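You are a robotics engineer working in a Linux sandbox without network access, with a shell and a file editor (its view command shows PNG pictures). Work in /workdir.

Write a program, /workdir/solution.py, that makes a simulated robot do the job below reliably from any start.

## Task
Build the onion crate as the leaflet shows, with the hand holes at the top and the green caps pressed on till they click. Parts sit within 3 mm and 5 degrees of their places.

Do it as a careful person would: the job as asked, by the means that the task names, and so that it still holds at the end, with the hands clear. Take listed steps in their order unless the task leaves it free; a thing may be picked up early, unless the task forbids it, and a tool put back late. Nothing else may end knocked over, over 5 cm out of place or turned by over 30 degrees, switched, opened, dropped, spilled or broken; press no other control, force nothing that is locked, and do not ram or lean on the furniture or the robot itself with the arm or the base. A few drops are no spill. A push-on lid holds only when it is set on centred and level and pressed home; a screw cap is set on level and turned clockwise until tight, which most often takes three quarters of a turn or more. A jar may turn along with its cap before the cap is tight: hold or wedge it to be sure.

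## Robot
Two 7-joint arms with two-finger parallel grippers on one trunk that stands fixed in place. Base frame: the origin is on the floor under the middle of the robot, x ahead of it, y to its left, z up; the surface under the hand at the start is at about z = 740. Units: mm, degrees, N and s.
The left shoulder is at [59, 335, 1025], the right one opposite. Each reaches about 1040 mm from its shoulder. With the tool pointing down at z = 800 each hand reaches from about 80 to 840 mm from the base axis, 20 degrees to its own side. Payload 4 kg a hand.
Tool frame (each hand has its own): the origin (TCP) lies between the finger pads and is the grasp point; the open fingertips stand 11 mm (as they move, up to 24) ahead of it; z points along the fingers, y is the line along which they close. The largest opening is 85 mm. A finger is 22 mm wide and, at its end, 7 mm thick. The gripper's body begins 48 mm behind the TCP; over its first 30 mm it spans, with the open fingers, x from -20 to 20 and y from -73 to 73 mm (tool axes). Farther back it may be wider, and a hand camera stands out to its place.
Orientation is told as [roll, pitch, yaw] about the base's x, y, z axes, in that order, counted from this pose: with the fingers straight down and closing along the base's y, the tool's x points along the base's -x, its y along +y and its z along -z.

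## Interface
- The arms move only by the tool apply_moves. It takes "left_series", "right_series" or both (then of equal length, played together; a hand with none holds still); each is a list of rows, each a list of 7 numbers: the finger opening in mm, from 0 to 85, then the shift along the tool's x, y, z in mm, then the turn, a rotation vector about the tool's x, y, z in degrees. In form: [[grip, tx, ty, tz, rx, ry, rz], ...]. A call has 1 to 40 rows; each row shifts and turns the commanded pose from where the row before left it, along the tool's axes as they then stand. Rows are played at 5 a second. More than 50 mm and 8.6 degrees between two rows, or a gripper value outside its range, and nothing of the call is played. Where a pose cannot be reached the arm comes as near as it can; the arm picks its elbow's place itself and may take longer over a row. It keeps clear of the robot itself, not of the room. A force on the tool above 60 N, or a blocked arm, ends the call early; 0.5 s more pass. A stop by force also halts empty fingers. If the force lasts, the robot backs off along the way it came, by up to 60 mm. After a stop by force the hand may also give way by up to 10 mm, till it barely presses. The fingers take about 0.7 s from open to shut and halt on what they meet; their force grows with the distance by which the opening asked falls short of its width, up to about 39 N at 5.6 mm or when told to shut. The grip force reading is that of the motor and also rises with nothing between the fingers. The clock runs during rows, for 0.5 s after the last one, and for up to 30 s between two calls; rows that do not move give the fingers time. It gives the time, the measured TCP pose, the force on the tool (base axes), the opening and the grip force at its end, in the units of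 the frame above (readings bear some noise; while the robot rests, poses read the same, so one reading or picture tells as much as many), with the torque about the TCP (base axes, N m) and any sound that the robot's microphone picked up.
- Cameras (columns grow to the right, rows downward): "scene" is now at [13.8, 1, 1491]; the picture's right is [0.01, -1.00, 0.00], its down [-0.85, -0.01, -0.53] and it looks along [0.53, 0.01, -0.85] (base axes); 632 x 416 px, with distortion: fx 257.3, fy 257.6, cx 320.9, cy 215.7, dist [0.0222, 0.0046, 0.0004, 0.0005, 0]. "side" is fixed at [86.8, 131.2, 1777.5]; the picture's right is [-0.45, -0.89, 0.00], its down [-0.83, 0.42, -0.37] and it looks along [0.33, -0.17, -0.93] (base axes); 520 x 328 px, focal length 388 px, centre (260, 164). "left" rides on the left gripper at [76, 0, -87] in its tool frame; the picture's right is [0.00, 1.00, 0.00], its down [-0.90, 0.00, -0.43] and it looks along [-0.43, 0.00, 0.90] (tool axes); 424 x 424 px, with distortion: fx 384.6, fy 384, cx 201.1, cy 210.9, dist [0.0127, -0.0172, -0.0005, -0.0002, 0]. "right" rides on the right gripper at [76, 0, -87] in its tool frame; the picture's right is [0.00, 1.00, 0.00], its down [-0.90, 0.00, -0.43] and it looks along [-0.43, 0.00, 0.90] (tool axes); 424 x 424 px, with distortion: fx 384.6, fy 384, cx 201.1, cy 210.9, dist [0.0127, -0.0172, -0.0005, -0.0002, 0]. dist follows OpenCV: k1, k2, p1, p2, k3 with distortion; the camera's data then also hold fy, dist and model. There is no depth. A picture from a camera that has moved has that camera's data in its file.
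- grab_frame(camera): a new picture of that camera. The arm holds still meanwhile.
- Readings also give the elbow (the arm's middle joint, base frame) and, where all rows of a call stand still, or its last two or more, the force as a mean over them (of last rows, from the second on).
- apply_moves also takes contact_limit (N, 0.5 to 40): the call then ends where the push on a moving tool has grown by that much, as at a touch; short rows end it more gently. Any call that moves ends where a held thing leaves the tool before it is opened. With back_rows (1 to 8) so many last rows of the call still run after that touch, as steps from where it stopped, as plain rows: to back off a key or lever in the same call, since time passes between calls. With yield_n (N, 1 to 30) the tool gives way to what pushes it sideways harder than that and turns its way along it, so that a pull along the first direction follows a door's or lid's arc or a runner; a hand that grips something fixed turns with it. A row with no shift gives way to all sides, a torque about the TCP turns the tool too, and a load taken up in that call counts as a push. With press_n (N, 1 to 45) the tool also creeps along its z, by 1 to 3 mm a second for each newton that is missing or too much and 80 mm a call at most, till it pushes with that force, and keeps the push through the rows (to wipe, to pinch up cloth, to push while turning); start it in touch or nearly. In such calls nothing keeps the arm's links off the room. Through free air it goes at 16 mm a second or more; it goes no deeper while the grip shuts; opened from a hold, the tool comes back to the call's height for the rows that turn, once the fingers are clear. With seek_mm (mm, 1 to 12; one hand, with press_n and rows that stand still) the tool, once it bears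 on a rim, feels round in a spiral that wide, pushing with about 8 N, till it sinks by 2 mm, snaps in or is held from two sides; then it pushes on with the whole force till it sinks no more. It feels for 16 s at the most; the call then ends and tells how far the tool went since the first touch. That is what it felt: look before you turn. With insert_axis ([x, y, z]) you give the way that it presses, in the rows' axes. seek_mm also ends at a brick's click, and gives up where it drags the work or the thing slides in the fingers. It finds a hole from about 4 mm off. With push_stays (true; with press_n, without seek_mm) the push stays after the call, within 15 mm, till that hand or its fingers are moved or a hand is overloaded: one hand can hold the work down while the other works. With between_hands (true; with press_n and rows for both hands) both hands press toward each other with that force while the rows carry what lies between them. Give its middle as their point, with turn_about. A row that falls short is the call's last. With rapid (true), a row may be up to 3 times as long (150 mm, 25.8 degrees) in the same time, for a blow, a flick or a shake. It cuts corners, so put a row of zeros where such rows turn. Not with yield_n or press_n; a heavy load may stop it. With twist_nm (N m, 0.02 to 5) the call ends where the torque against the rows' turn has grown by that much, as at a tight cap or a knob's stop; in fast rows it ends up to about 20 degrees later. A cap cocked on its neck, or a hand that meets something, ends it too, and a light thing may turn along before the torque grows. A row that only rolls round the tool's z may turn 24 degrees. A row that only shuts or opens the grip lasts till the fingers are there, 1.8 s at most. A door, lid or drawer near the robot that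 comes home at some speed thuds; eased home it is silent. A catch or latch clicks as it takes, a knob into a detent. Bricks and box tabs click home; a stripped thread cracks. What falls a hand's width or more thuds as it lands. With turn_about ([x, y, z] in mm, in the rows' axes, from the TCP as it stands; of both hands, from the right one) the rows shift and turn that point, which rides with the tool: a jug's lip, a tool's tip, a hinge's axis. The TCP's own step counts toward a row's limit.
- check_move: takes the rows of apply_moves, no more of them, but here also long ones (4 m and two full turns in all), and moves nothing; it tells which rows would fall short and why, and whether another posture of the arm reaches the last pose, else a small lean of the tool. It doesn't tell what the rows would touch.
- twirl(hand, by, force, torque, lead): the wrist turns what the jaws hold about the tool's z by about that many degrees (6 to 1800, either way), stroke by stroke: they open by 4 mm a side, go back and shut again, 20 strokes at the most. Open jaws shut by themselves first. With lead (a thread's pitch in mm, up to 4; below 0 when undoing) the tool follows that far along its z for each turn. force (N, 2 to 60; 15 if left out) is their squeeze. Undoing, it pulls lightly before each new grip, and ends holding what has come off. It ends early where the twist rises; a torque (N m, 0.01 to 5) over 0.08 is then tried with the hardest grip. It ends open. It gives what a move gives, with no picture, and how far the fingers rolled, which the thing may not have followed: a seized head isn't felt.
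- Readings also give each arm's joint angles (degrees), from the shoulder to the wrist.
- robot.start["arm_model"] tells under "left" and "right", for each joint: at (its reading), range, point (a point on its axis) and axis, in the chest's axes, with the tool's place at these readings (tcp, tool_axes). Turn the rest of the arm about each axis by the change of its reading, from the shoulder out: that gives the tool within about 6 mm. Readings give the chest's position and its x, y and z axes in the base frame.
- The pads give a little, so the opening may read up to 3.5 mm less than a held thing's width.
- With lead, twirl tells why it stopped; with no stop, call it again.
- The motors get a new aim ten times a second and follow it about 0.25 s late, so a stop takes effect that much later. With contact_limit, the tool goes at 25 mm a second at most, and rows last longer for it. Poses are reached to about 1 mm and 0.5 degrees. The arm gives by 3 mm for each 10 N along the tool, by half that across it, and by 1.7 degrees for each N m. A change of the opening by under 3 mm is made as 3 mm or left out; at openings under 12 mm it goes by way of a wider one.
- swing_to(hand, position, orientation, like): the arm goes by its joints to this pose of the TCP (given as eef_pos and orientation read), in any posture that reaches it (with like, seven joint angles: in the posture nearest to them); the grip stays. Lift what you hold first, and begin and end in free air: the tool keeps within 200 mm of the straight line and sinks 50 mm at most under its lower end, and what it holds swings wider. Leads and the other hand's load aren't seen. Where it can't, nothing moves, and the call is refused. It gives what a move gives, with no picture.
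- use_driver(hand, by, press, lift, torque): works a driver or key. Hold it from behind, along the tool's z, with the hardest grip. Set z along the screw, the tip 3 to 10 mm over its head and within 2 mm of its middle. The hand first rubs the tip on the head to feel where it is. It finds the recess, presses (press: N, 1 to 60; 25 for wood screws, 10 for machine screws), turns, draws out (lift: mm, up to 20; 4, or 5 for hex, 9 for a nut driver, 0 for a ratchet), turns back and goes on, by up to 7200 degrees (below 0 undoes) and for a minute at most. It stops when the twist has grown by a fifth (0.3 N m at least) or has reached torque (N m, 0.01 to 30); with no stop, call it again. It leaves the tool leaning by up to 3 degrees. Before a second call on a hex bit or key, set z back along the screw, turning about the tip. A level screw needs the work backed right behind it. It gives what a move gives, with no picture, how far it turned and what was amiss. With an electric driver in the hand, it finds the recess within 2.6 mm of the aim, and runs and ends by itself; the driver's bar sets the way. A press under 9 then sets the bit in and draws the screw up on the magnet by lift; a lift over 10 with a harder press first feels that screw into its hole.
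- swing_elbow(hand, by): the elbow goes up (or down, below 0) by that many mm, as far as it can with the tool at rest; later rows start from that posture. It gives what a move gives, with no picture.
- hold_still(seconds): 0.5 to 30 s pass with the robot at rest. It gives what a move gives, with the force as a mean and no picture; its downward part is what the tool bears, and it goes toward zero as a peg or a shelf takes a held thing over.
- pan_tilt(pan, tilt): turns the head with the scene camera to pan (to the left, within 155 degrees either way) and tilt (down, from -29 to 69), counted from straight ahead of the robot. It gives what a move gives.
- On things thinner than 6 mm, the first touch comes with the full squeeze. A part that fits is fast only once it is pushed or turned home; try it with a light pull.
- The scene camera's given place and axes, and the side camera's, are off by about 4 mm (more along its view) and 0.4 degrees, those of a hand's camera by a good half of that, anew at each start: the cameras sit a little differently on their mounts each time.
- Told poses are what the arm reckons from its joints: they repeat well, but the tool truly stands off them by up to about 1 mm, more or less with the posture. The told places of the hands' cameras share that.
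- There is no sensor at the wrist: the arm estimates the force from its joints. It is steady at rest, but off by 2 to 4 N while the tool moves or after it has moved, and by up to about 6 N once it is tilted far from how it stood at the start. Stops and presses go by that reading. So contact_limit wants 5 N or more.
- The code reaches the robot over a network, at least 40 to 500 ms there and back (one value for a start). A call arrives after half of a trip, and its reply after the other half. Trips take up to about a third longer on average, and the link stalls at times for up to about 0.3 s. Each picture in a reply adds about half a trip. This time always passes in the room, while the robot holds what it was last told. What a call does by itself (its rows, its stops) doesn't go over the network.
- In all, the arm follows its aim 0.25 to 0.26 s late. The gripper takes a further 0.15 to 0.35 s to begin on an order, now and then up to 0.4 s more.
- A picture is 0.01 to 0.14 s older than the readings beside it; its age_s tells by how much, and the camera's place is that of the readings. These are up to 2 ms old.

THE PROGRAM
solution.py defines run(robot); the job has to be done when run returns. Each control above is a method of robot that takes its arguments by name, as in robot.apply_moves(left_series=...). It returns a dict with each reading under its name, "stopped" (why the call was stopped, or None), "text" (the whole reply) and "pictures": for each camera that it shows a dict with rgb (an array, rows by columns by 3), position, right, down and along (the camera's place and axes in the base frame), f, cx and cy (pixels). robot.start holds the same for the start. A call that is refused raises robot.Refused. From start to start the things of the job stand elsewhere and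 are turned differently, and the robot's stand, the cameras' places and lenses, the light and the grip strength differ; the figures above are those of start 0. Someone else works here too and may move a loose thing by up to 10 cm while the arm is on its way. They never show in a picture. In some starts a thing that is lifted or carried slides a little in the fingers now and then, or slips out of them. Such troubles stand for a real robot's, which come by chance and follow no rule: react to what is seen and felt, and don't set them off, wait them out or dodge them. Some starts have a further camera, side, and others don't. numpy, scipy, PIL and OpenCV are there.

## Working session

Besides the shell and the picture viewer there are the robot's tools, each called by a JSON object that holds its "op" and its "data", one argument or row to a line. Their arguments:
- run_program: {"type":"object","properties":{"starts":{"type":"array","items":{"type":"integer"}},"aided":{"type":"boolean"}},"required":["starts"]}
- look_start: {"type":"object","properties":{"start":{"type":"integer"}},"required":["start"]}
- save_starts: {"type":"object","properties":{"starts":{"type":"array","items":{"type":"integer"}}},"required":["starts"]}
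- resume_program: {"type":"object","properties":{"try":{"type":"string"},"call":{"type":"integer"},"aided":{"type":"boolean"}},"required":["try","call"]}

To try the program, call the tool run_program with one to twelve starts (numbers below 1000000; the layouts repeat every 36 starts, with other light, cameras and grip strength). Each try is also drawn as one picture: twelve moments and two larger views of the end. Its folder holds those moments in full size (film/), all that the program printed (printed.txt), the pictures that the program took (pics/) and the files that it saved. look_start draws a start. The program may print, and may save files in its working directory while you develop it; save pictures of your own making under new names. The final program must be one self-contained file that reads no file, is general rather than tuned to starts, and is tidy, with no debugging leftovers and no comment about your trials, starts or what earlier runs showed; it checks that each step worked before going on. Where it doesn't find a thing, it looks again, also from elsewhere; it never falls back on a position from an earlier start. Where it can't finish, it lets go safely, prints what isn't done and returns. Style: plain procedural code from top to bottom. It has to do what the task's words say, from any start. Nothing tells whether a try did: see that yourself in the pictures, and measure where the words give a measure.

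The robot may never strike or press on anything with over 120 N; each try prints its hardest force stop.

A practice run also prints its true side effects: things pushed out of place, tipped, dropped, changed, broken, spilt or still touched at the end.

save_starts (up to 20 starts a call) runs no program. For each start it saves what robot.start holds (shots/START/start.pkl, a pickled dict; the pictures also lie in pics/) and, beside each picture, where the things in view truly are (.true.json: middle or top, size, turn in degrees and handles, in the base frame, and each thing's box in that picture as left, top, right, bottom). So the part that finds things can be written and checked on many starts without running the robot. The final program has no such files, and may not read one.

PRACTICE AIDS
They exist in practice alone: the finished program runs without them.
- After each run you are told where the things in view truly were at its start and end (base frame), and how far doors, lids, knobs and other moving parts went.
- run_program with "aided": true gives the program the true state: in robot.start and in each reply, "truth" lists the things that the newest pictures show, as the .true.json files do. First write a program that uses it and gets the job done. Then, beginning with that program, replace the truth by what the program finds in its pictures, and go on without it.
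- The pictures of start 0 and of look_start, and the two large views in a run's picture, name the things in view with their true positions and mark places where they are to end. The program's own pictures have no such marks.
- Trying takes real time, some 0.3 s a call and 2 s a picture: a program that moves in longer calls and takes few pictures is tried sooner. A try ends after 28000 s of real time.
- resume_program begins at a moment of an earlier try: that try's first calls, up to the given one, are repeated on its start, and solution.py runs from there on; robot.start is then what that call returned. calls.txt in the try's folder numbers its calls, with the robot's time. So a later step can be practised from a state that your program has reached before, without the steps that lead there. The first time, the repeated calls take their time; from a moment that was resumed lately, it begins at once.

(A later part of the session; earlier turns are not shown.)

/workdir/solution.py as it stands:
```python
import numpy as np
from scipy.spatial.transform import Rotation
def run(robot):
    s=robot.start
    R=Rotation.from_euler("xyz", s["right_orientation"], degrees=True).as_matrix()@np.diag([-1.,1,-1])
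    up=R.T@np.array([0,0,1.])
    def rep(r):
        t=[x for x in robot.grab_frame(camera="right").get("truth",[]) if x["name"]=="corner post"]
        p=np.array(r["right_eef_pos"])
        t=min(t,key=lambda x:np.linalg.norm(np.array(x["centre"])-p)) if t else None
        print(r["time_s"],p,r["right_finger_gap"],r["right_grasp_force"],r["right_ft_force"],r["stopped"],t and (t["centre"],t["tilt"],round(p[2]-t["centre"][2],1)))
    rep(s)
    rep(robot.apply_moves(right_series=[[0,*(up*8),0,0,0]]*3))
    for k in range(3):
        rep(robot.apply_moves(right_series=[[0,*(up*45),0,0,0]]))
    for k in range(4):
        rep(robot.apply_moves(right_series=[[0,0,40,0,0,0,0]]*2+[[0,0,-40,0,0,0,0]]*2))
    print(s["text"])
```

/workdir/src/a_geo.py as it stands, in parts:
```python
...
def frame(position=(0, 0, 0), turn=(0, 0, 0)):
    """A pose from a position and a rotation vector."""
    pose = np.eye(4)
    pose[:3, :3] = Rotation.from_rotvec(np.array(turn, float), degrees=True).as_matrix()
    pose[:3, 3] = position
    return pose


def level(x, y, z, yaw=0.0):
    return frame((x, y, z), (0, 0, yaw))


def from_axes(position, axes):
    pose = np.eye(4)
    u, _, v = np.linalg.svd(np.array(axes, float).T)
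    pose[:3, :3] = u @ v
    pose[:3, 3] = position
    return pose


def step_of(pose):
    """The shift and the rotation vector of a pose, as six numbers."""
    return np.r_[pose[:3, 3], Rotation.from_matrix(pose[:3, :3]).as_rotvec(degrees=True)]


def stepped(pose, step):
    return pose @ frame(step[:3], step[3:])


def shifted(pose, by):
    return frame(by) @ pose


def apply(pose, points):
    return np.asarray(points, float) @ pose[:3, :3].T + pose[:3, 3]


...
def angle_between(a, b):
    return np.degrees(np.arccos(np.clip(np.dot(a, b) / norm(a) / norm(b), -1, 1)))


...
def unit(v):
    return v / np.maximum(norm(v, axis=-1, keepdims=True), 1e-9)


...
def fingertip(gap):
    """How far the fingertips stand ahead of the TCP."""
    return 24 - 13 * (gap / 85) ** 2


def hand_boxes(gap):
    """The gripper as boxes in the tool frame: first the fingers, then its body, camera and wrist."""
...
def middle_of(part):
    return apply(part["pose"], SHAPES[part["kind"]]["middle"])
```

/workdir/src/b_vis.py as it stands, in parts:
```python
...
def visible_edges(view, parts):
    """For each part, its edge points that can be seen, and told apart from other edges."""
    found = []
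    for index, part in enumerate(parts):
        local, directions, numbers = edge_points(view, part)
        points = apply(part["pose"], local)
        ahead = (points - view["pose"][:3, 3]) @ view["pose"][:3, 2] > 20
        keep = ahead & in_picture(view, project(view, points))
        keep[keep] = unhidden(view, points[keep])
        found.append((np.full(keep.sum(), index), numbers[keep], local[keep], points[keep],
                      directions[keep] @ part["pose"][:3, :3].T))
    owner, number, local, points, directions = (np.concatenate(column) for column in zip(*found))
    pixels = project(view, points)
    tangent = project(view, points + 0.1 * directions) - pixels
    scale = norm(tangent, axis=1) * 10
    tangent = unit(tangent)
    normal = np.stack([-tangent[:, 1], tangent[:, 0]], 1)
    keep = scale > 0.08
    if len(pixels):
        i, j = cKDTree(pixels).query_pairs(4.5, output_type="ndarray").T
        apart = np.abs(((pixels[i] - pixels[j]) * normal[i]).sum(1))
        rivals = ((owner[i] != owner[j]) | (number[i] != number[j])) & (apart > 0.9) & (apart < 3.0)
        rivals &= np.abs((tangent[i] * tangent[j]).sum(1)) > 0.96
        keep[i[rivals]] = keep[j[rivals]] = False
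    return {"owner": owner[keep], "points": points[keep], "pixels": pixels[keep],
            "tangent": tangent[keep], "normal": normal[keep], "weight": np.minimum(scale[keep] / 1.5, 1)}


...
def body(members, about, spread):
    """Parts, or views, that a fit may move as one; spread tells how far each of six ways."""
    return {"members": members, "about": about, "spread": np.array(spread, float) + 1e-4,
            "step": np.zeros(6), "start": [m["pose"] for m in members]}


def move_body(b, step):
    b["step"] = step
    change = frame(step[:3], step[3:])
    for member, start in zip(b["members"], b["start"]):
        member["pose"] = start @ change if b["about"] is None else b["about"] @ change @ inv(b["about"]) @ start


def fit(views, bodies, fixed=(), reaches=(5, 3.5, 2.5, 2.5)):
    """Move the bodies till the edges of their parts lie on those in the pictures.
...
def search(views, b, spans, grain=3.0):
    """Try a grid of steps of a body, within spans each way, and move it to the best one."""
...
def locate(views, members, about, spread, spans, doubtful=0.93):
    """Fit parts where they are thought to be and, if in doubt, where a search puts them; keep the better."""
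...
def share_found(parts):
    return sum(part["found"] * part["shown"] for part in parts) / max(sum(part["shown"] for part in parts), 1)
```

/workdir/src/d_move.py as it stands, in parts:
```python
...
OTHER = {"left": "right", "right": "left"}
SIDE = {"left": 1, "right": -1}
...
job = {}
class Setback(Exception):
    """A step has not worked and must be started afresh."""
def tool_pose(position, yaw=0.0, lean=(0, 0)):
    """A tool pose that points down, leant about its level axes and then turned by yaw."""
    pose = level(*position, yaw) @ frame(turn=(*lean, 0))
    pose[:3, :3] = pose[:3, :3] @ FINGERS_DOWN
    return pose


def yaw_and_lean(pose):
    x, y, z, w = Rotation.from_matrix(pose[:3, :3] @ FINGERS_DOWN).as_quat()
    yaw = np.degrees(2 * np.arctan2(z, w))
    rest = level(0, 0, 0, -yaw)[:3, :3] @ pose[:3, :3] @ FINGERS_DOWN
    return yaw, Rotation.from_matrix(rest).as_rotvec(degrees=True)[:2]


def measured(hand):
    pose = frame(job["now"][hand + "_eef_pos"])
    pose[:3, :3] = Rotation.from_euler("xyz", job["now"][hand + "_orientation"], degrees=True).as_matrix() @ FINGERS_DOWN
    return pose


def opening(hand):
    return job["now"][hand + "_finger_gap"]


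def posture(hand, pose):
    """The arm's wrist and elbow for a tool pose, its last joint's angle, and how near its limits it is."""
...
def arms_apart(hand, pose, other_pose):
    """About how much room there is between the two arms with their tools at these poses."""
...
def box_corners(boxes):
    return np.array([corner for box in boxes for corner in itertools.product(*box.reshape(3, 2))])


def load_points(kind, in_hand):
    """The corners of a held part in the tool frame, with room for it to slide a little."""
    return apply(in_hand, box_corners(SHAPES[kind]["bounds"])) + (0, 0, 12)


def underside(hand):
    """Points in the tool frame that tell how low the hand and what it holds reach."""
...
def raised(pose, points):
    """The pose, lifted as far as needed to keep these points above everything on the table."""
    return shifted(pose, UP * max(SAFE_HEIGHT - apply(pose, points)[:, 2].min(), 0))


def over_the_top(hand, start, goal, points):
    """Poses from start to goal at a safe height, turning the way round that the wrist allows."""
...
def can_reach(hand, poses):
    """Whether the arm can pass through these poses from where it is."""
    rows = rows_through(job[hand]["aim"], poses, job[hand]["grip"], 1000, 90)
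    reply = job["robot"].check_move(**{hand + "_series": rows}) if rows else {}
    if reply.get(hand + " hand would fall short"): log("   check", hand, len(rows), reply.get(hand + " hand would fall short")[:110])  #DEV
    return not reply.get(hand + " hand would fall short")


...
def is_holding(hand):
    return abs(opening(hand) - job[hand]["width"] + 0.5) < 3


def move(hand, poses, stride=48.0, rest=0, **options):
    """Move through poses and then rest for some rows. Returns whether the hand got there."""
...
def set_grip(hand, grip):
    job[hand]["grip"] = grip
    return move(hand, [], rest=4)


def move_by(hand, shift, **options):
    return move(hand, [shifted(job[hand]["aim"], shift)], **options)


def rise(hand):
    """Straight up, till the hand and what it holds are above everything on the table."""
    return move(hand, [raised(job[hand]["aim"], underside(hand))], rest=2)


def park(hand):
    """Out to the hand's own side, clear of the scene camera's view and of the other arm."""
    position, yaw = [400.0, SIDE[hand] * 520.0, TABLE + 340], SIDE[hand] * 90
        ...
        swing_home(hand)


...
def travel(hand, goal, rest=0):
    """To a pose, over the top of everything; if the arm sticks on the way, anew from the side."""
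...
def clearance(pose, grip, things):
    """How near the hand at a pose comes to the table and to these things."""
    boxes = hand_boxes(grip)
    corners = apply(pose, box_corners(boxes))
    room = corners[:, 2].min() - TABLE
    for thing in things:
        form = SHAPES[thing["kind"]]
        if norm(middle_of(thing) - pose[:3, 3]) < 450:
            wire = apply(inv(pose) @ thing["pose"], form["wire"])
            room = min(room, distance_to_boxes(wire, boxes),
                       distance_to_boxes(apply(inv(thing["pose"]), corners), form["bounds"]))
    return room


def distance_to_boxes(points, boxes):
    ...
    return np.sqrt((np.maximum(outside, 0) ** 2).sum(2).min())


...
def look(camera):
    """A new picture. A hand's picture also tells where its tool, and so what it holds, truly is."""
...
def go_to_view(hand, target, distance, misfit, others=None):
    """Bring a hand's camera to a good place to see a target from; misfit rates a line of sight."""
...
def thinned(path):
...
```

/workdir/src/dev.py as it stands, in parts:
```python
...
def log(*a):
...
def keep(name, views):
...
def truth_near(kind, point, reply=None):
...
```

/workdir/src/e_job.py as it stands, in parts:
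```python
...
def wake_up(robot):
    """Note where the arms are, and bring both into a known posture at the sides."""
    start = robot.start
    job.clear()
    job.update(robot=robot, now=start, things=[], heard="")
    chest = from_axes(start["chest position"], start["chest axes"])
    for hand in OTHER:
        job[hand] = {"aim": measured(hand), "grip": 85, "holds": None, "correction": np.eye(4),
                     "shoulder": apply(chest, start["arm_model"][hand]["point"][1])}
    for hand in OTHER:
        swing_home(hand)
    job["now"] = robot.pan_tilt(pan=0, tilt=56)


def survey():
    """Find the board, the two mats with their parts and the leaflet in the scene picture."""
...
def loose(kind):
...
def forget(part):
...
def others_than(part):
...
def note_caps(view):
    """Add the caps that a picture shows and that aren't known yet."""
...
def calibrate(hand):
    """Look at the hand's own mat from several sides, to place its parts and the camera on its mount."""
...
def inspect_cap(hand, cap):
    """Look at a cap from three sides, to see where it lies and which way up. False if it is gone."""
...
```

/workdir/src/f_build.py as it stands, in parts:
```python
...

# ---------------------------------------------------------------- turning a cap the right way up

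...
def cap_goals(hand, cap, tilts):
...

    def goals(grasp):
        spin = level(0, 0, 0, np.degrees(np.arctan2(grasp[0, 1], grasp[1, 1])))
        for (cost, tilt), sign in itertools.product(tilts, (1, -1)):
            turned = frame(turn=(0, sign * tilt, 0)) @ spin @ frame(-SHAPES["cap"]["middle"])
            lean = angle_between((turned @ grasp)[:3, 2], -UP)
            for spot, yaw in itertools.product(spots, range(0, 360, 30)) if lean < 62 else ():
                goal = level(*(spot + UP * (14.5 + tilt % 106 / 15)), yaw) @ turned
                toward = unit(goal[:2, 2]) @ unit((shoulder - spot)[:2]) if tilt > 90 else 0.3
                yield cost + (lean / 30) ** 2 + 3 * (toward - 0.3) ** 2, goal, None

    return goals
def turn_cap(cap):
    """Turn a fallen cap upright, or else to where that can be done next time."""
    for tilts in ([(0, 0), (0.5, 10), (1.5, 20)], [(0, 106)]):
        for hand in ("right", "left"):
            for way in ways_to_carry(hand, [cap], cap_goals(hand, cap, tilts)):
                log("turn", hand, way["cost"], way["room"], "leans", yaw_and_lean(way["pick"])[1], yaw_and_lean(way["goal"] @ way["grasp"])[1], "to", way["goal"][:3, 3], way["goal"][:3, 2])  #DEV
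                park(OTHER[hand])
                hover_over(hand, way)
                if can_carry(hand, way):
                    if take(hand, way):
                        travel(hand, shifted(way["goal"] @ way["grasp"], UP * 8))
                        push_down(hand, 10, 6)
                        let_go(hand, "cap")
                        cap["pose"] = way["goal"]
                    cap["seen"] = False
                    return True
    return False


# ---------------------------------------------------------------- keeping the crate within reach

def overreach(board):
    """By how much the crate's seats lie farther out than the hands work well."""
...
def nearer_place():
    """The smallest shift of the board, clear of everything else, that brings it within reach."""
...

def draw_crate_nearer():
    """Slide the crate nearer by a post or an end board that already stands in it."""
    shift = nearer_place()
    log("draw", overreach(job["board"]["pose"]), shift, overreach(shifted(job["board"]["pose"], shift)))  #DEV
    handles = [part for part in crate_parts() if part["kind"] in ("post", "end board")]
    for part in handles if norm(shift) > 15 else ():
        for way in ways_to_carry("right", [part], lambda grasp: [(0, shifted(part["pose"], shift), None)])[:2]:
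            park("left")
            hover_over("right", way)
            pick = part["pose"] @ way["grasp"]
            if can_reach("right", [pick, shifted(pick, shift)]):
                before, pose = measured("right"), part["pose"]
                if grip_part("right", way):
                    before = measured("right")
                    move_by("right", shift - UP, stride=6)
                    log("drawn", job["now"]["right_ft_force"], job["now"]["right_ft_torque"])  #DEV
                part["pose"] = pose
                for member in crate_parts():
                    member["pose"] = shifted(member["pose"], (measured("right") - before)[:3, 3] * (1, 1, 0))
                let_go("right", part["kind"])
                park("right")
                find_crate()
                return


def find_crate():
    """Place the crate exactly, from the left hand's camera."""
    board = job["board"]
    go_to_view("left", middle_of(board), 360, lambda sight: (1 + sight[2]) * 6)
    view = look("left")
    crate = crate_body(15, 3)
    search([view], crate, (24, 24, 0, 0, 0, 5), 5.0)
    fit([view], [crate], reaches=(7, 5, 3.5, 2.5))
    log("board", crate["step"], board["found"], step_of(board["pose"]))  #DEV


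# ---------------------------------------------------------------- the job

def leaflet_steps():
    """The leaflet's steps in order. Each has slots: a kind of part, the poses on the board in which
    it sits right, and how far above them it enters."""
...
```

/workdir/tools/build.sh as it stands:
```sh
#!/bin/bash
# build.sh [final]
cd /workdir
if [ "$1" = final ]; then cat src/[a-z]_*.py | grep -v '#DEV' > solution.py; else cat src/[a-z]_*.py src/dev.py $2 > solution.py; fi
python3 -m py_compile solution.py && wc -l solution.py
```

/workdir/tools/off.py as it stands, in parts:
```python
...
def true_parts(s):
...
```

```bash
cd /workdir && cp -r src src_v1 && cat > src/f_take.py <<'EOF'
# ---------------------------------------------------------------- choosing a grasp

def grip(axes, width, gap, points, ahead, lifts):
    """A way to hold a part: the axes along which the fingers may close, the part's width there, the
    opening that goes round it, the points that they may grip as (cost, x, z), how far such a point
    is ahead of the TCP, and by how much the grip may be shallower where there is no room."""
    return {"axes": axes, "width": width, "gap": gap, "points": points, "ahead": ahead, "lifts": lifts}


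def either_side(z, *alongs):
    return [((x / 45) ** 2, x, z) for x in sorted({sign * along for along in alongs for sign in (1, -1)})]


X, Y, Z = np.eye(3)
GRIPS = {
    "post": [grip([X, Y], 24, 42, [(0, 0, 82), (1.5, 0, 55), (2, 0, 25)], 4, (0, 6, 12, 18))],
    "end board": [grip([Y], 7, 26, either_side(78, 0, 12, 24, 36), 4, (0, 8, 16, 24)),
                  grip([Z], 16, 22, either_side(94, 0, 10), 21.5, (0, 1, 2))],
    "slat": [grip([Y], 7, 18, either_side(16, 0, 15, 30, 50), 12, (0, 4, 8, 12)),
             grip([Z], 27, 40, either_side(17, 0, 25, 50), 20.5, (0, 1, 2))],
    "rail": [grip([Y], 26, 34, either_side(5, 0, 20, 50, 75), 14, (0, 2, 4, 6, 8)),
             grip([Z], 10, 24, either_side(5, 0, 40, 75), 12, (0, 4, 8))],
    "cap": [grip([level(0, 0, 0, a)[:3, 0] for a in range(0, 180, 30)], 24, 36, [(0, 0, 12)], 15, (0, 2, 4, 6))],
}
USUAL_HAND = {"post": "right", "end board": "right", "slat": "left", "rail": "left", "cap": "right"}


def between_fingers(y):
    """The way up that passes between fingers which close along y."""
    return unit(UP - y * y[2])


def grasps_of(part):
    """Tool poses for gripping a part as it lies, each with a cost for leaning and being off its middle."""
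    for how in GRIPS[part["kind"]]:
        for axis, sign in itertools.product(how["axes"], (1, -1)):
            y = sign * part["pose"][:3, :3] @ axis
            if abs(y[2]) < 0.72:
                down = -between_fingers(y)
                for lean, (cost, x, z) in itertools.product(range(-60, 61, 10), how["points"]):
                    tool = from_axes(apply(part["pose"], (x, 0, z)), [np.cross(y, down), y, down])
                    yield cost + (lean / 30) ** 2 + 10 * abs(y[2]), how, tool @ frame(turn=(0, lean, 0)) @ frame(-Z * how["ahead"])


def reach_strain(hand, pose, points):
    return max(posture(hand, tool)["strain"] for tool in (pose, raised(pose, points)))


def ways_to_carry(hand, parts, goals, count=6):
    """The best ways to take one of these parts to a goal, within reach and touching nothing.

    goals(part, grasp) lists where a part may go when it is held so, as (cost, pose).
    """
    choices = []
    for part in parts:
        for cost, how, pick in grasps_of(part):
            grasp = inv(part["pose"]) @ pick
            points = np.vstack([box_corners(hand_boxes(how["gap"])), load_points(part["kind"], inv(grasp))])
            strain = reach_strain(hand, pick, points)
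            for extra, goal in goals(part, grasp) if strain < 1 else ():
                put = goal @ grasp
                put_strain = reach_strain(hand, put, points) if put[2, 2] < -0.3 else 1
                if put_strain < 1:
                    choices.append({"cost": cost + extra + 2 * (strain ** 2 + put_strain ** 2), "part": part,
                                    "how": how, "pick": pick, "goal": goal, "points": points})
    ways = []
    for way in sorted(choices, key=lambda way: way["cost"])[:600]:
        if len(ways) >= count and way["cost"] > ways[count - 1]["cost"]:
            break
        if find_room(way):
            ways = sorted(ways + [way], key=lambda way: way["cost"])
    return ways[:count]


def find_room(way):
    """Settle on the deepest grip at which the hand touches nothing, neither taking nor putting."""
    part, how = way["part"], way["how"]
    for lift in how["lifts"]:
        pick = shifted(way["pick"], lift * between_fingers(way["pick"][:3, 1]))
        grasp = inv(part["pose"]) @ pick
        room = min(clearance(pose @ grasp, gap, others_than(part))
                   for pose in (part["pose"], way["goal"]) for gap in (how["gap"], how["width"]))
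        if min(room, clearance(pick, how["gap"], [part])) > 1.2:
            way.update(pick=pick, grasp=grasp, cost=way["cost"] + max(0.5 - room / 10, 0) + lift / 30)
            way["room"] = round(float(room), 1), lift  #DEV
            return True
    return False


# ---------------------------------------------------------------- taking a part, and letting it go

def steer(hand, tool, wanted, gain=1.0):
    """The pose to ask for, so that the tool, now truly at one pose, comes to the wanted one."""
    return stepped(tool, gain * step_of(inv(tool) @ wanted)) @ inv(tool) @ job[hand]["aim"]


def backed_off(tool, distance):
    return shifted(tool, distance * between_fingers(tool[:3, 1]))


def hover_over(hand, way):
    """Open the hand high over a part; the other hand makes way if need be."""
    hover = raised(backed_off(way["pick"], 50), way["points"][:len(box_corners(hand_boxes(60)))])
    if arms_apart(hand, hover, job[OTHER[hand]]["aim"]) < 80:
        park(OTHER[hand])
    job[hand]["grip"] = 60
    return travel(hand, hover)


def can_carry(hand, way):
    put = way["goal"] @ way["grasp"]
    return can_reach(hand, [way["pick"]] + thinned(over_the_top(hand, way["pick"], put, way["points"])) + [put])


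def confirm_place(hand, part, span):
    """See that a part lies where it is thought to, and place it exactly. Returns the tool's true pose."""
    view = look(hand)
    turn = 0 if part["kind"] == "cap" else 1
    before = part["pose"]  #DEV
    found = locate([view], [part], frame(middle_of(part)), (2, 2, 0.02, 0.1, 0.1, turn),
                   (span, span, 0, 0, 0, 5 * turn), 0.8)
    log("take", part["kind"], step_of(inv(before) @ part["pose"]), "found", found, int(part["shown"]), "lag", step_of(inv(job[hand]["aim"]) @ view["tool"])[:3], truth_near(part["kind"], middle_of(part)))  #DEV
    keep("take_" + part["kind"], [view])  #DEV
    if found < (0.35 if part["kind"] == "cap" else 0.55):
        lose(part)
        raise Setback(f"the {part['kind']} is not where it was")
    return view["tool"]


def grip_part(hand, way):
    """Look at a part from just above it, then go round it and shut the fingers."""
    part, how = way["part"], way["how"]
    job[hand].update(grip=how["gap"] + 14, gap=how["gap"], width=how["width"])
    if not move(hand, [backed_off(way["pick"], 45)], rest=3):
        raise Setback(f"the hand did not get to the {part['kind']}")
    tool = confirm_place(hand, part, 8)
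    pick = steer(hand, tool, part["pose"] @ way["grasp"])
    job[hand]["grip"] = how["gap"]
    move(hand, [backed_off(pick, 42)], rest=3)
    arrived = move(hand, [pick], contact_limit=10)
    if arrived:
        set_grip(hand, 0)
    log("gripped", arrived, opening(hand), job["now"][hand + "_ft_force"])  #DEV
    if not arrived or not is_holding(hand):
        let_go(hand)
        lose(part)
        raise Setback(f"the fingers did not close on the {part['kind']}")


def take(hand, way):
    """Grip a part and lift it out of its place."""
    grip_part(hand, way)
    job[hand].update({"holds": way["part"], "in hand": inv(way["grasp"]), "origin": way["part"]["pose"]})
    move_by(hand, UP * 24, stride=8)


def push_down(hand, distance, force):
    """Move down till the push has grown by this force, and tell how far the tool truly went."""
    before = measured(hand)
    arrived = move_by(hand, -UP * distance, stride=5 if force < 10 else 2, rest=1, contact_limit=force)
    log("  push", distance, force, "-" if arrived else "stopped", measured(hand)[:3, 3] - before[:3, 3], job["now"][hand + "_ft_force"])  #DEV
    return before[2, 3] - measured(hand)[2, 3]


def let_go(hand):
    """Open the fingers a little, and go straight up."""
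    job[hand]["holds"] = None
    set_grip(hand, job[hand]["gap"])
    move(hand, [backed_off(job[hand]["aim"], 42)], stride=14)
    job[hand]["grip"] = 60
    rise(hand)


def put_back(hand):
    """Set what is left in the fingers down where it came from; it has to be looked for again."""
    part = job[hand]["holds"]
    part["pose"] = measured(hand) @ job[hand]["in hand"]
    if opening(hand) > 2.5:
        job[hand]["width"] = opening(hand)
        travel(hand, raised(job[hand]["origin"] @ inv(job[hand]["in hand"]), underside(hand)), rest=2)
        part["pose"] = job[hand]["origin"]
        push_down(hand, (job[hand]["aim"] @ job[hand]["in hand"])[2, 3] - part["pose"][2, 3] + 3, 7)
    let_go(hand)
    lose(part)


EOF
cat > src/g_put.py <<'EOF'
# ---------------------------------------------------------------- putting a part in

def crate_parts():
    return [job["board"]] + [thing for thing in job["things"] if thing.get("placed")]


def crate_body(across=3.0, turn=1.0):
    return body(crate_parts(), job["board"]["pose"], (across, across, 0, 0, 0, turn))


def watcher_body(view):
    return body([view], None, (0.7, 0.7, 0.7, 0.1, 0.1, 0.1))


def seated(seat):
    return job["board"]["pose"] @ seat


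def watch(hand, slot, others, aside=0):
    """Bring the idle hand's camera to where it sees a part go in, across the crate's corner."""
    board = job["board"]["pose"]
    target = apply(seated(slot["seats"][0]), SHAPES[slot["kind"]]["middle"]) + UP * slot["entry"] * 0.7

    def misfit(sight):
        x, y, z = sight @ board[:3, :3]
        wanted = {"end board": 30, "slat": 60, "rail": 60}.get(slot["kind"], 45) + aside
        across, down = np.degrees(np.arctan2(abs(y), abs(x))), np.degrees(np.arcsin(-z))
        return ((across - wanted) / 40) ** 2 + ((down - 28) / 25) ** 2 + max(SIDE[hand] * sight[1] + 0.3, 0)

    job[hand]["grip"] = 85
    return go_to_view(hand, target, 340, misfit, others)


def look_at_crate(hand):
    """Pictures from both hands, with the crate placed anew in them; none if it is no longer there."""
    views = [look(hand), look(OTHER[hand])]
    if job[hand]["holds"] is not None:
        job[hand]["holds"]["pose"] = views[0]["tool"] @ job[hand]["in hand"]
    crate = crate_body()
    fit(views, [crate, watcher_body(views[1])], reaches=(7, 5, 3.5, 2.5))
    log("  crate", crate["step"][[0, 1, 5]], share_found(crate_parts()), int(job["board"]["shown"]), step_of(inv(views[1]["told"] @ job[OTHER[hand]]["correction"]) @ views[1]["pose"])[:3])  #DEV
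    if share_found(crate_parts()) > 0.6:
        return views
    keep("nocrate", views)  #DEV
    move_body(crate, np.zeros(6))
    return []


def locate_held(hand, views):
    """Measure how the part sits in the fingers; it may have slid or turned there."""
    part, tool = job[hand]["holds"], views[0]["tool"]
    y, up = tool[:3, 1], between_fingers(tool[:3, 1])
    about = from_axes(apply(tool, (0, 0, 5)), [np.cross(y, up), y, up])
    round_part = part["kind"] == "cap"
    spread = (1.5, 0.6, 1.5, 0.05, 0.05, 0.05) if round_part else (1.5, 0.6, 1.5, 0.5, 1.5, 0.5)
    before = part["pose"]  #DEV
    locate(views, [part], about, spread, (5, 0, 8, 0, 0, 0) if round_part else (10, 0, 30, 0, 14, 0))
    fit(views, [crate_body(1, 0.3), watcher_body(views[1]), body([part], about, spread)], reaches=(2.5, 2.5))
    job[hand]["in hand"] = inv(tool) @ part["pose"]
    log("  held", step_of(inv(about) @ part["pose"] @ inv(before) @ about), "f", part["found"], int(part["shown"]), truth_near(part["kind"], middle_of(part)))  #DEV
    keep("held_" + part["kind"], views)  #DEV


def offsets(part, pose):
    """How far the part stands sideways, and how high, at its worst, from where it would be at that pose."""
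    form = SHAPES[part["kind"]]
    points = np.array([(0, 0, 0), form["middle"]]) if part["kind"] == "cap" else box_corners(form["bounds"])
    off = apply(part["pose"], points) - apply(pose, points)
    return norm(off[:, :2], axis=1).max(), off[:, 2].max()


def line_up(hand, slot, seat):
    """Bring the held part just over its seat, correcting by the pictures till it is true."""
    part, gain = job[hand]["holds"], 1.0
    for attempt in range(6):
        views = look_at_crate(hand)
        if not views:
            return False
        locate_held(hand, views)
        wanted = shifted(seated(seat), UP * (slot["entry"] + 4))
        aside, above = offsets(part, wanted)
        log("  off", step_of(inv(wanted) @ part["pose"]), aside)  #DEV
        if above < 8 and aside < 0.55 + 0.2 * attempt:
            return True
        if clearance(seated(seat) @ inv(job[hand]["in hand"]), opening(hand), others_than(part)) <= 0:
            return False
        gain = 0.65 if aside < 2 and above < 8 else 1.0
        aim = steer(hand, views[0]["tool"], wanted @ inv(job[hand]["in hand"]), gain)
        high = shifted(aim, UP * max(job[hand]["aim"][2, 3] - aim[2, 3], 6))
        move(hand, [high], stride=20)
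        move(hand, [aim], stride=20, rest=2, contact_limit=12)
    return False


def feel_in(hand, depth):
    """Feel round for the opening that the part has just missed, and push it in."""
    way = (-UP @ job[hand]["aim"][:3, :3]).tolist()
    still = [[0.0] * 7] * 5
    job["now"] = job["robot"].apply_moves(**{hand + "_series": still}, press_n=12, seek_mm=3, insert_axis=way)
    job["heard"] += str(job["now"].get("heard", ""))
    log("  feel", job["now"]["text"][-400:])  #DEV
    job[hand]["aim"] = measured(hand)


def push_in(hand, slot, seat, feel):
    """Lower the lined-up part into its seat. Returns whether it went in."""
    part = job[hand]["holds"]
    short = offsets(part, seated(seat))[1]
    short -= push_down(hand, short + 3, 8)
    log("down short", short)  #DEV
    if short < 4:
        return True
    if short < slot["entry"] - 3:
        push_down(hand, short + 8, 18)
    elif feel:
        feel_in(hand, short)
    views = look_at_crate(hand)
    if views:
        locate_held(hand, views)
    aside, above = offsets(part, seated(seat))
    log("then", aside, above)  #DEV
    return bool(views) and aside < 4 and above < 4


def press(hand, force):
    """Push down firmly, then ease off."""
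    aim = job[hand]["aim"]
    went = push_down(hand, 0.8 * force, force)
    move(hand, [shifted(aim, UP * (1.5 - went))], stride=5)


def has_clicked():
    return "snap" in job["heard"] or "click" in job["heard"]


def choose_seat(hand, slots):
    """The best of these slots, and its seat, for the held part as it now sits in the fingers."""
    part, choices = job[hand]["holds"], []
    for slot in slots:
        for seat in slot["seats"]:
            put = seated(seat) @ inv(job[hand]["in hand"])
            strain = reach_strain(hand, put, underside(hand))
            if strain < 1 and put[2, 2] < -0.3 and clearance(put, opening(hand), others_than(part)) > 0:
                choices.append((strain - put[2, 2], slot, seat))
    if not choices:
        raise Setback(f"the {part['kind']} cannot be put in as it sits in the fingers")
    return min(choices, key=lambda choice: choice[0])[1:]


def put_in(hand, slots, slot, seat):
    """Put the held part into a slot, or into another of these if that no longer suits. Returns the slot."""
    part = job[hand]["holds"]
    job["heard"] = ""
    for attempt in range(5):
        if attempt:
            rise(hand)
            if share_found(crate_parts()) <= 0.6:
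                park(hand)
                find_crate(OTHER[hand])
            slot, seat = choose_seat(hand, slots)
            put = seated(seat) @ inv(job[hand]["in hand"])
            park(hand)
            watch(OTHER[hand], slot, [put, raised(put, underside(hand))], 25 * (-1) ** attempt)
        above = raised(seated(seat) @ inv(job[hand]["in hand"]), underside(hand))
        if travel(hand, above, rest=2) and line_up(hand, slot, seat) and push_in(hand, slot, seat, attempt > 0):
            for force in (28, 38) if part["kind"] == "cap" else (14,):
                if not has_clicked() or part["kind"] != "cap":
                    press(hand, force)
            let_go(hand)
            confirm_seated(hand, part, seat)
            return slot
    raise Setback(f"the {part['kind']} would not go in")


def confirm_seated(hand, part, seat):
    """See that a part that was let go sits home, and press it down if it stands proud."""
    is_cap = part["kind"] == "cap"
    for attempt in range(3):
        part["pose"] = seated(seat)
        views = look_at_crate(hand)
        if not views:
            break
        part["pose"] = seated(seat)
        found = locate(views, [part], part["pose"], (1, 1, 2) + (0.05 if is_cap else 0.7,) * 3, (2, 2, 14, 0, 0, 0), 0.75)
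        aside, above = offsets(part, seated(seat))
        log("placed", step_of(inv(seated(seat)) @ part["pose"]), found, aside, above, job["heard"], truth_near(part["kind"], middle_of(part)))  #DEV
        keep("placed_" + part["kind"], views)  #DEV
        if found < (0.35 if is_cap else 0.5) or aside > 6:
            break
        if has_clicked() if is_cap else above < 2.2:
            part.update(placed=True, pose=seated(seat))
            return
        tap_down(hand, part, 40 if is_cap else 22)
    lose(part)
    raise Setback(f"the {part['kind']} is not in its seat")


def tap_down(hand, part, force):
    """Press on a part's top with the shut fingertips."""
    form = SHAPES[part["kind"]]
    top = apply(part["pose"], (0, 0, form["bounds"][:, 5].max()))
    poses = [tool_pose(top, yaw, (0, lean)) @ frame(-Z * fingertip(0)) for yaw in range(0, 360, 30) for lean in (0, -15, 15)]
    poses = [pose for pose in poses if clearance(pose, 0, others_than(part)) > 0]
    for pose in sorted(poses, key=lambda pose: posture(hand, pose)["strain"] + 10 * pose[2, 2])[:3]:
        job[hand]["grip"] = 0
        if travel(hand, shifted(pose, UP * 15), rest=3):
            move(hand, [steer(hand, look(hand)["tool"], shifted(pose, UP * 10))], rest=2)
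            push_down(hand, 40, 7)
            press(hand, force)
            job[hand]["gap"] = 0
            return let_go(hand)


EOF
python3 - <<'EOF'
s=open('/workdir/src_v1/f_build.py').read()
a=s.index('# ---------------------------------------------------------------- turning a cap'); b=s.index('# ---------------------------------------------------------------- the job')
t=s[a:b]
t=t.replace('''    def goals(grasp):
        spin''','''    def goals(part, grasp):
        spin''').replace('''** 2, goal, None
''','''** 2, goal
''')
a=t.index('                park(OTHER[hand])\n                hover_over'); b=t.index('# ---------------------------------------------------------------- keeping')
t=t[:a]+'''                park(OTHER[hand])
                if hover_over(hand, way) and can_carry(hand, way):
                    take(hand, way)
                    travel(hand, shifted(way["goal"] @ way["grasp"], UP * 8))
                    push_down(hand, 10, 6)
                    let_go(hand)
                    cap.update(pose=way["goal"], seen=False)
                    return True
    return False


'''+t[b:]
a=t.index('def draw_crate_nearer')
t=t[:a]+'''def draw_crate_nearer():
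    """Slide the crate nearer by a post or an end board that already stands in it."""
    shift = nearer_place()
    log("draw", overreach(job["board"]["pose"]), shift, overreach(shifted(job["board"]["pose"], shift)))  #DEV
    handles = [part for part in crate_parts() if part["kind"] in ("post", "end board")]
    for way in ways_to_carry("right", handles if norm(shift) > 15 else [],
                             lambda part, grasp: [(0, shifted(part["pose"], shift))], 3):
        park("left")
        if hover_over("right", way) and can_reach("right", [way["pick"], shifted(way["pick"], shift)]):
            pose = way["part"]["pose"]
            grip_part("right", way)
            way["part"]["pose"], before = pose, measured("right")
            move_by("right", shift - UP, stride=6)
            log("drawn", job["now"]["right_ft_force"], job["now"]["right_ft_torque"])  #DEV
            for part in crate_parts():
                part["pose"] = shifted(part["pose"], (measured("right") - before)[:3, 3] * (1, 1, 0))
            let_go("right")
            park("right")
            find_crate("left")
            return


def find_crate(hand):
    """Place the crate exactly from above; if it isn't there, search for it from farther up."""
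    job[hand]["grip"] = 85
    for distance, span, turn in ((360, 24, 5), (480, 130, 45), (360, 24, 5), (520, 200, 90), (360, 24, 5)):
        go_to_view(hand, middle_of(job["board"]), distance, lambda sight: (1 + sight[2]) * 6)
        view = look(hand)
        crate = crate_body(200, 90)
        search([view], crate, (span, span, 0, 0, 0, turn), 5.0)
        search([view], crate, (8, 8, 0, 0, 0, 2), 3.0)
        fit([view], [crate], reaches=(7, 5, 3.5, 2.5))
        log("board", crate["step"], share_found(crate_parts()), job["board"]["shown"], step_of(job["board"]["pose"]))  #DEV
        keep("board", [view])  #DEV
        if share_found(crate_parts()) < 0.7:
            move_body(crate, np.zeros(6))
        elif span < 50:
            return
    raise Setback("the crate was not found")


'''
open('/workdir/src/h_more.py','w').write(t)
EOF
rm src/f_build.py
cat > src/z_run.py <<'EOF'
# ---------------------------------------------------------------- the job

def leaflet_steps():
    """The leaflet's steps in order. Each has slots: a kind of part, the poses on the board in which
    it sits right, and how far above them it enters."""
    def slot(kind, x, y, z, yaws, entry):
        return {"kind": kind, "seats": [level(x, y, z, yaw) for yaw in yaws], "entry": entry}

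    steps = [[slot("post", x, y, 0, [180 + 90 * k], TENON) for k, (x, y) in enumerate(CORNERS)],
             [slot("end board", x, 0, 0, (90, 270), POST_HEIGHT) for x in (105, -105)]]
    steps += [[slot("slat", 0, y, z, (0, 180), POST_HEIGHT - z) for y in (65, -65)] for z in (0, 34, 68)]
    steps.append([slot("rail", 0, y, POST_HEIGHT, (0, 180), PIN_HEIGHT) for y in (65, -65)])
    steps.append([slot("cap", x, y, POST_HEIGHT + 10, range(0, 360, 30), PIN_HEIGHT - 10) for x, y in CORNERS])
    return steps


def ready_caps():
    """Find a cap, turn it upright if it has fallen over, and return it."""
    for attempt in range(8):
        if not loose("cap"):
            park("left"), park("right")
            note_caps(look("scene"))
        if not loose("cap"):
            break
        cap = min(loose("cap"), key=lambda cap: (not cap.get("seen"), cap["pose"][2, 2] < 0.9, middle_of(cap)[1]))
        if not cap.get("seen") and not inspect_cap("right", cap):
            continue
        if cap["pose"][2, 2] > 0.9:
            return [cap]
        if not turn_cap(cap):
            break
    return []


def add_part(slots):
    """Fill one of these slots, the nearest if that can be done. Returns the slot."""
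    kind = slots[0]["kind"]
    if len(crate_parts()) > 1 and overreach(job["board"]["pose"]) > 25:
        draw_crate_nearer()
    parts = ready_caps() if kind == "cap" else loose(kind)
    for hand in (USUAL_HAND[kind], OTHER[USUAL_HAND[kind]]):
        for slot in sorted(slots, key=lambda slot: norm(seated(slot["seats"][0])[:3, 3] - job[hand]["shoulder"])):
            for way in ways_to_carry(hand, parts, lambda part, grasp: [(0, seated(seat)) for seat in slot["seats"]]):
                log("WAY", hand, kind, way["cost"], "room", way["room"], "grasp", way["grasp"][:3, 3], yaw_and_lean(way["grasp"])[1], "rolls", int(posture(hand, way["pick"])["roll"]), int(posture(hand, way["goal"] @ way["grasp"])["roll"]))  #DEV
                put = way["goal"] @ way["grasp"]
                path = [put] + thinned(over_the_top(hand, way["pick"], put, way["points"]))
                if hover_over(hand, way) and watch(OTHER[hand], slot, path) and can_carry(hand, way):
                    seat = inv(job["board"]["pose"]) @ way["goal"]
                    take(hand, way)
                    return put_in(hand, slots, slot, seat)
    raise Setback(f"no {kind} could be taken")


def regroup():
    """After a setback: empty the hands, clear the view, and find the crate and what is lost."""
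    for hand in OTHER:
        if job[hand]["holds"] is not None:
            put_back(hand)
        rise(hand)
    for hand in OTHER:
        park(hand)
    find_crate("left")
    find_lost()


def persist(action, *arguments):
    """Do a step, starting afresh after each setback. Returns its result, or None after too many."""
    for attempt in range(6):
        try:
            if attempt:
                regroup()
            return action(*arguments)
        except (Setback, job["robot"].Refused) as setback:
            print("Setback:", setback)
            log("SETBACK", setback)  #DEV
    return None


def run(robot):
    wake_up(robot)
    survey()
    calibrate("right")
    park("right")
    calibrate("left")
    find_crate("left")
    for slots in leaflet_steps():
        while slots:
            filled = persist(add_part, slots)
            if filled is None:
                print("failed", slots[0]["kind"])
                return
            slots = [slot for slot in slots if slot is not filled]
    park("left"), park("right")
    print("done")


EOF
cat > src/i_lost.py <<'EOF'
# ---------------------------------------------------------------- finding what is lost

def lose(part):
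    """A loose part is no longer where it was thought to be."""
    if not part.get("placed"):
        forget(part)
        if part["kind"] != "cap":
            job["lost"].append(part)


def find_lost():
    for part in job["lost"]:
        views = [look("scene")]
        log("LOST", part["kind"], middle_of(part), [t for t in job["truth"] if t["tilt"] > 3])
        target = middle_of(part) * (1, 1, 0) + UP * TABLE
        hand = "left" if target[1] > 0 else "right"
        for azimuth in (0, 120, 240):
            wanted = unit(level(0, 0, 0, azimuth)[:3, 0] * 0.45 - UP)
            go_to_view(hand, target, 400, lambda sight: (angle_between(sight, wanted) / 15) ** 2)
            views.append(look(hand))
        keep("lost_" + part["kind"], views)
        raise SystemExit


EOF
sed -i 's/things=\[\], heard="")/things=[], lost=[], heard="")/' src/e_job.py
python3 - <<'EOF'
p='/workdir/src/d_move.py'
s=open(p).read()
s=s.replace('distance_to_boxes(apply(inv(thing["pose"]), corners), form["bounds"]))','distance_to_boxes(apply(inv(thing["pose"]), corners), form["boxes"]))')
open(p,'w').write(s)
p='/workdir/src/f_take.py'
s=open(p).read()
s=s.replace('''raised(backed_off(way["pick"], 50), way["points"][:len(box_corners(hand_boxes(60)))])''','''raised(backed_off(way["pick"], 50), box_corners(hand_boxes(60)))''')
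open(p,'w').write(s)
p='/workdir/src/b_vis.py'
s=open(p).read()
s=s.replace('numbers[keep], local[keep], points[keep],','numbers[keep], points[keep],').replace('owner, number, local, points, directions =','owner, number, points, directions =')
open(p,'w').write(s)
EOF
cat >> src/dev.py <<'EOF'
_run = run
def run(robot):
    try:
        _run(robot)
    except SystemExit:
        print("stopped for a lost part")
EOF
tools/build.sh && python3 -m pyflakes solution.py 2>/dev/null | head; cat tools/plan.py
```

```text
1681 solution.py
exec(open('/workdir/tools/off.py').read())
import time
def setup(s):
    P=true_parts(s); job.clear(); job.update(things=P,board=P[0]); 
    for h in OTHER: job[h]={'shoulder':np.array([59,335*SIDE[h],1025.]),'holds':None}
    return P
if __name__=='__main__':
  for s in [int(a) for a in sys.argv[1:]] or range(36):
    P=setup(s); o=''; t=time.time()
    for step in leaflet_steps()[:-1]:
        for kind,seats,entry in step:
            hand=HANDLING[kind]['hand']; parts=[p for p in P if p['kind']==kind and not p.get('placed')]
            W=ways_to_carry(hand,parts,seats)
            if W: w=W[0]; o+=' %3.0f/%.1f'%(yaw_and_lean(w['grasp'])[1][1],w['cost'])
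            else: w={'part':parts[0],'seat':seats[0]}; o+='  XXXXXX'
            w['part'].update(pose=P[0]['pose']@w['seat'],placed=True)
        o+=' |'
    print('%2d'%s,P[0]['pose'][:2,3].astype(int),o,'%.0fs'%(time.time()-t),flush=True)
```

```bash
cd /workdir && cat > tools/plan.py <<'EOF'
exec(open('/workdir/tools/off.py').read())
import time
def setup(s):
    P=true_parts(s); job.clear(); job.update(things=P,board=P[0],lost=[]); job['left mat'],job['right mat']=P[1],P[2]
    for h in OTHER: job[h]={'shoulder':np.array([59,335*SIDE[h],1025.]),'holds':None}
    return P
if __name__=='__main__':
  for s in [int(a) for a in sys.argv[1:]] or range(36):
    P=setup(s); o=''; t=time.time()
    for step in leaflet_steps()[:-1]:
        hand=USUAL_HAND[step[0]['kind']]
        for slot in sorted(step,key=lambda slot: norm(seated(slot["seats"][0])[:3, 3] - job[hand]["shoulder"])):
            parts=loose(slot['kind'])
            W=ways_to_carry(hand,parts,lambda p,g:[(0,seated(q)) for q in slot['seats']])
            if W: w=W[0]; o+=' %3.0f/%.1f/%d'%(yaw_and_lean(w['grasp'])[1][1],w['cost'],w['room'][1])
            else: w={'part':parts[0],'goal':seated(slot['seats'][0])}; o+='  XXXXXX'
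            w['part'].update(pose=w['goal'],placed=True)
        o+=' |'
    print('%2d'%s,P[0]['pose'][:2,3].astype(int),o,'%.0fs'%(time.time()-t),flush=True)
EOF
python3 tools/plan.py 0 1 & python3 tools/plan.py 2 3; wait
```

```text
 2 [585 -20]    0/0.0/0  10/0.1/0 -10/0.1/0  20/0.9/0 |   0/0.0/0 -10/0.2/0 |   0/0.2/0  10/0.7/0 |   0/0.1/0 -10/0.8/0 |   0/0.2/0   0/2.2/12 |   0/0.1/0 -10/0.6/0 | 46s
 0 [535  30]    0/0.0/0   0/0.0/0  10/0.1/0  20/0.9/0 |   0/0.0/0 -10/0.2/0 |   0/0.2/0   0/0.2/0 |   0/0.3/0 -10/0.5/4 | -10/0.5/0   0/0.6/12 |   0/0.1/0   0/0.1/0 | 53s
 3 [545  76]    0/0.0/0 -10/0.1/0  10/0.2/0  30/1.3/0 |   0/0.0/0  20/0.5/0 |   0/0.2/0   0/0.2/0 |   0/0.2/0  10/0.5/0 | -20/0.6/4   0/0.6/12 |   0/0.1/0   0/0.1/0 | 59s
 1 [479  42]    0/0.0/0   0/0.0/0   0/0.0/0 -20/0.4/0 |   0/0.0/0 -10/0.1/0 |   0/0.3/0   0/0.5/0 | -10/0.5/4 -10/0.6/4 | -20/0.6/4   0/0.6/12 |   0/0.1/0   0/0.1/0 | 61s
```

```bash
cd /workdir && tools/build.sh
```

```text
1681 solution.py
```

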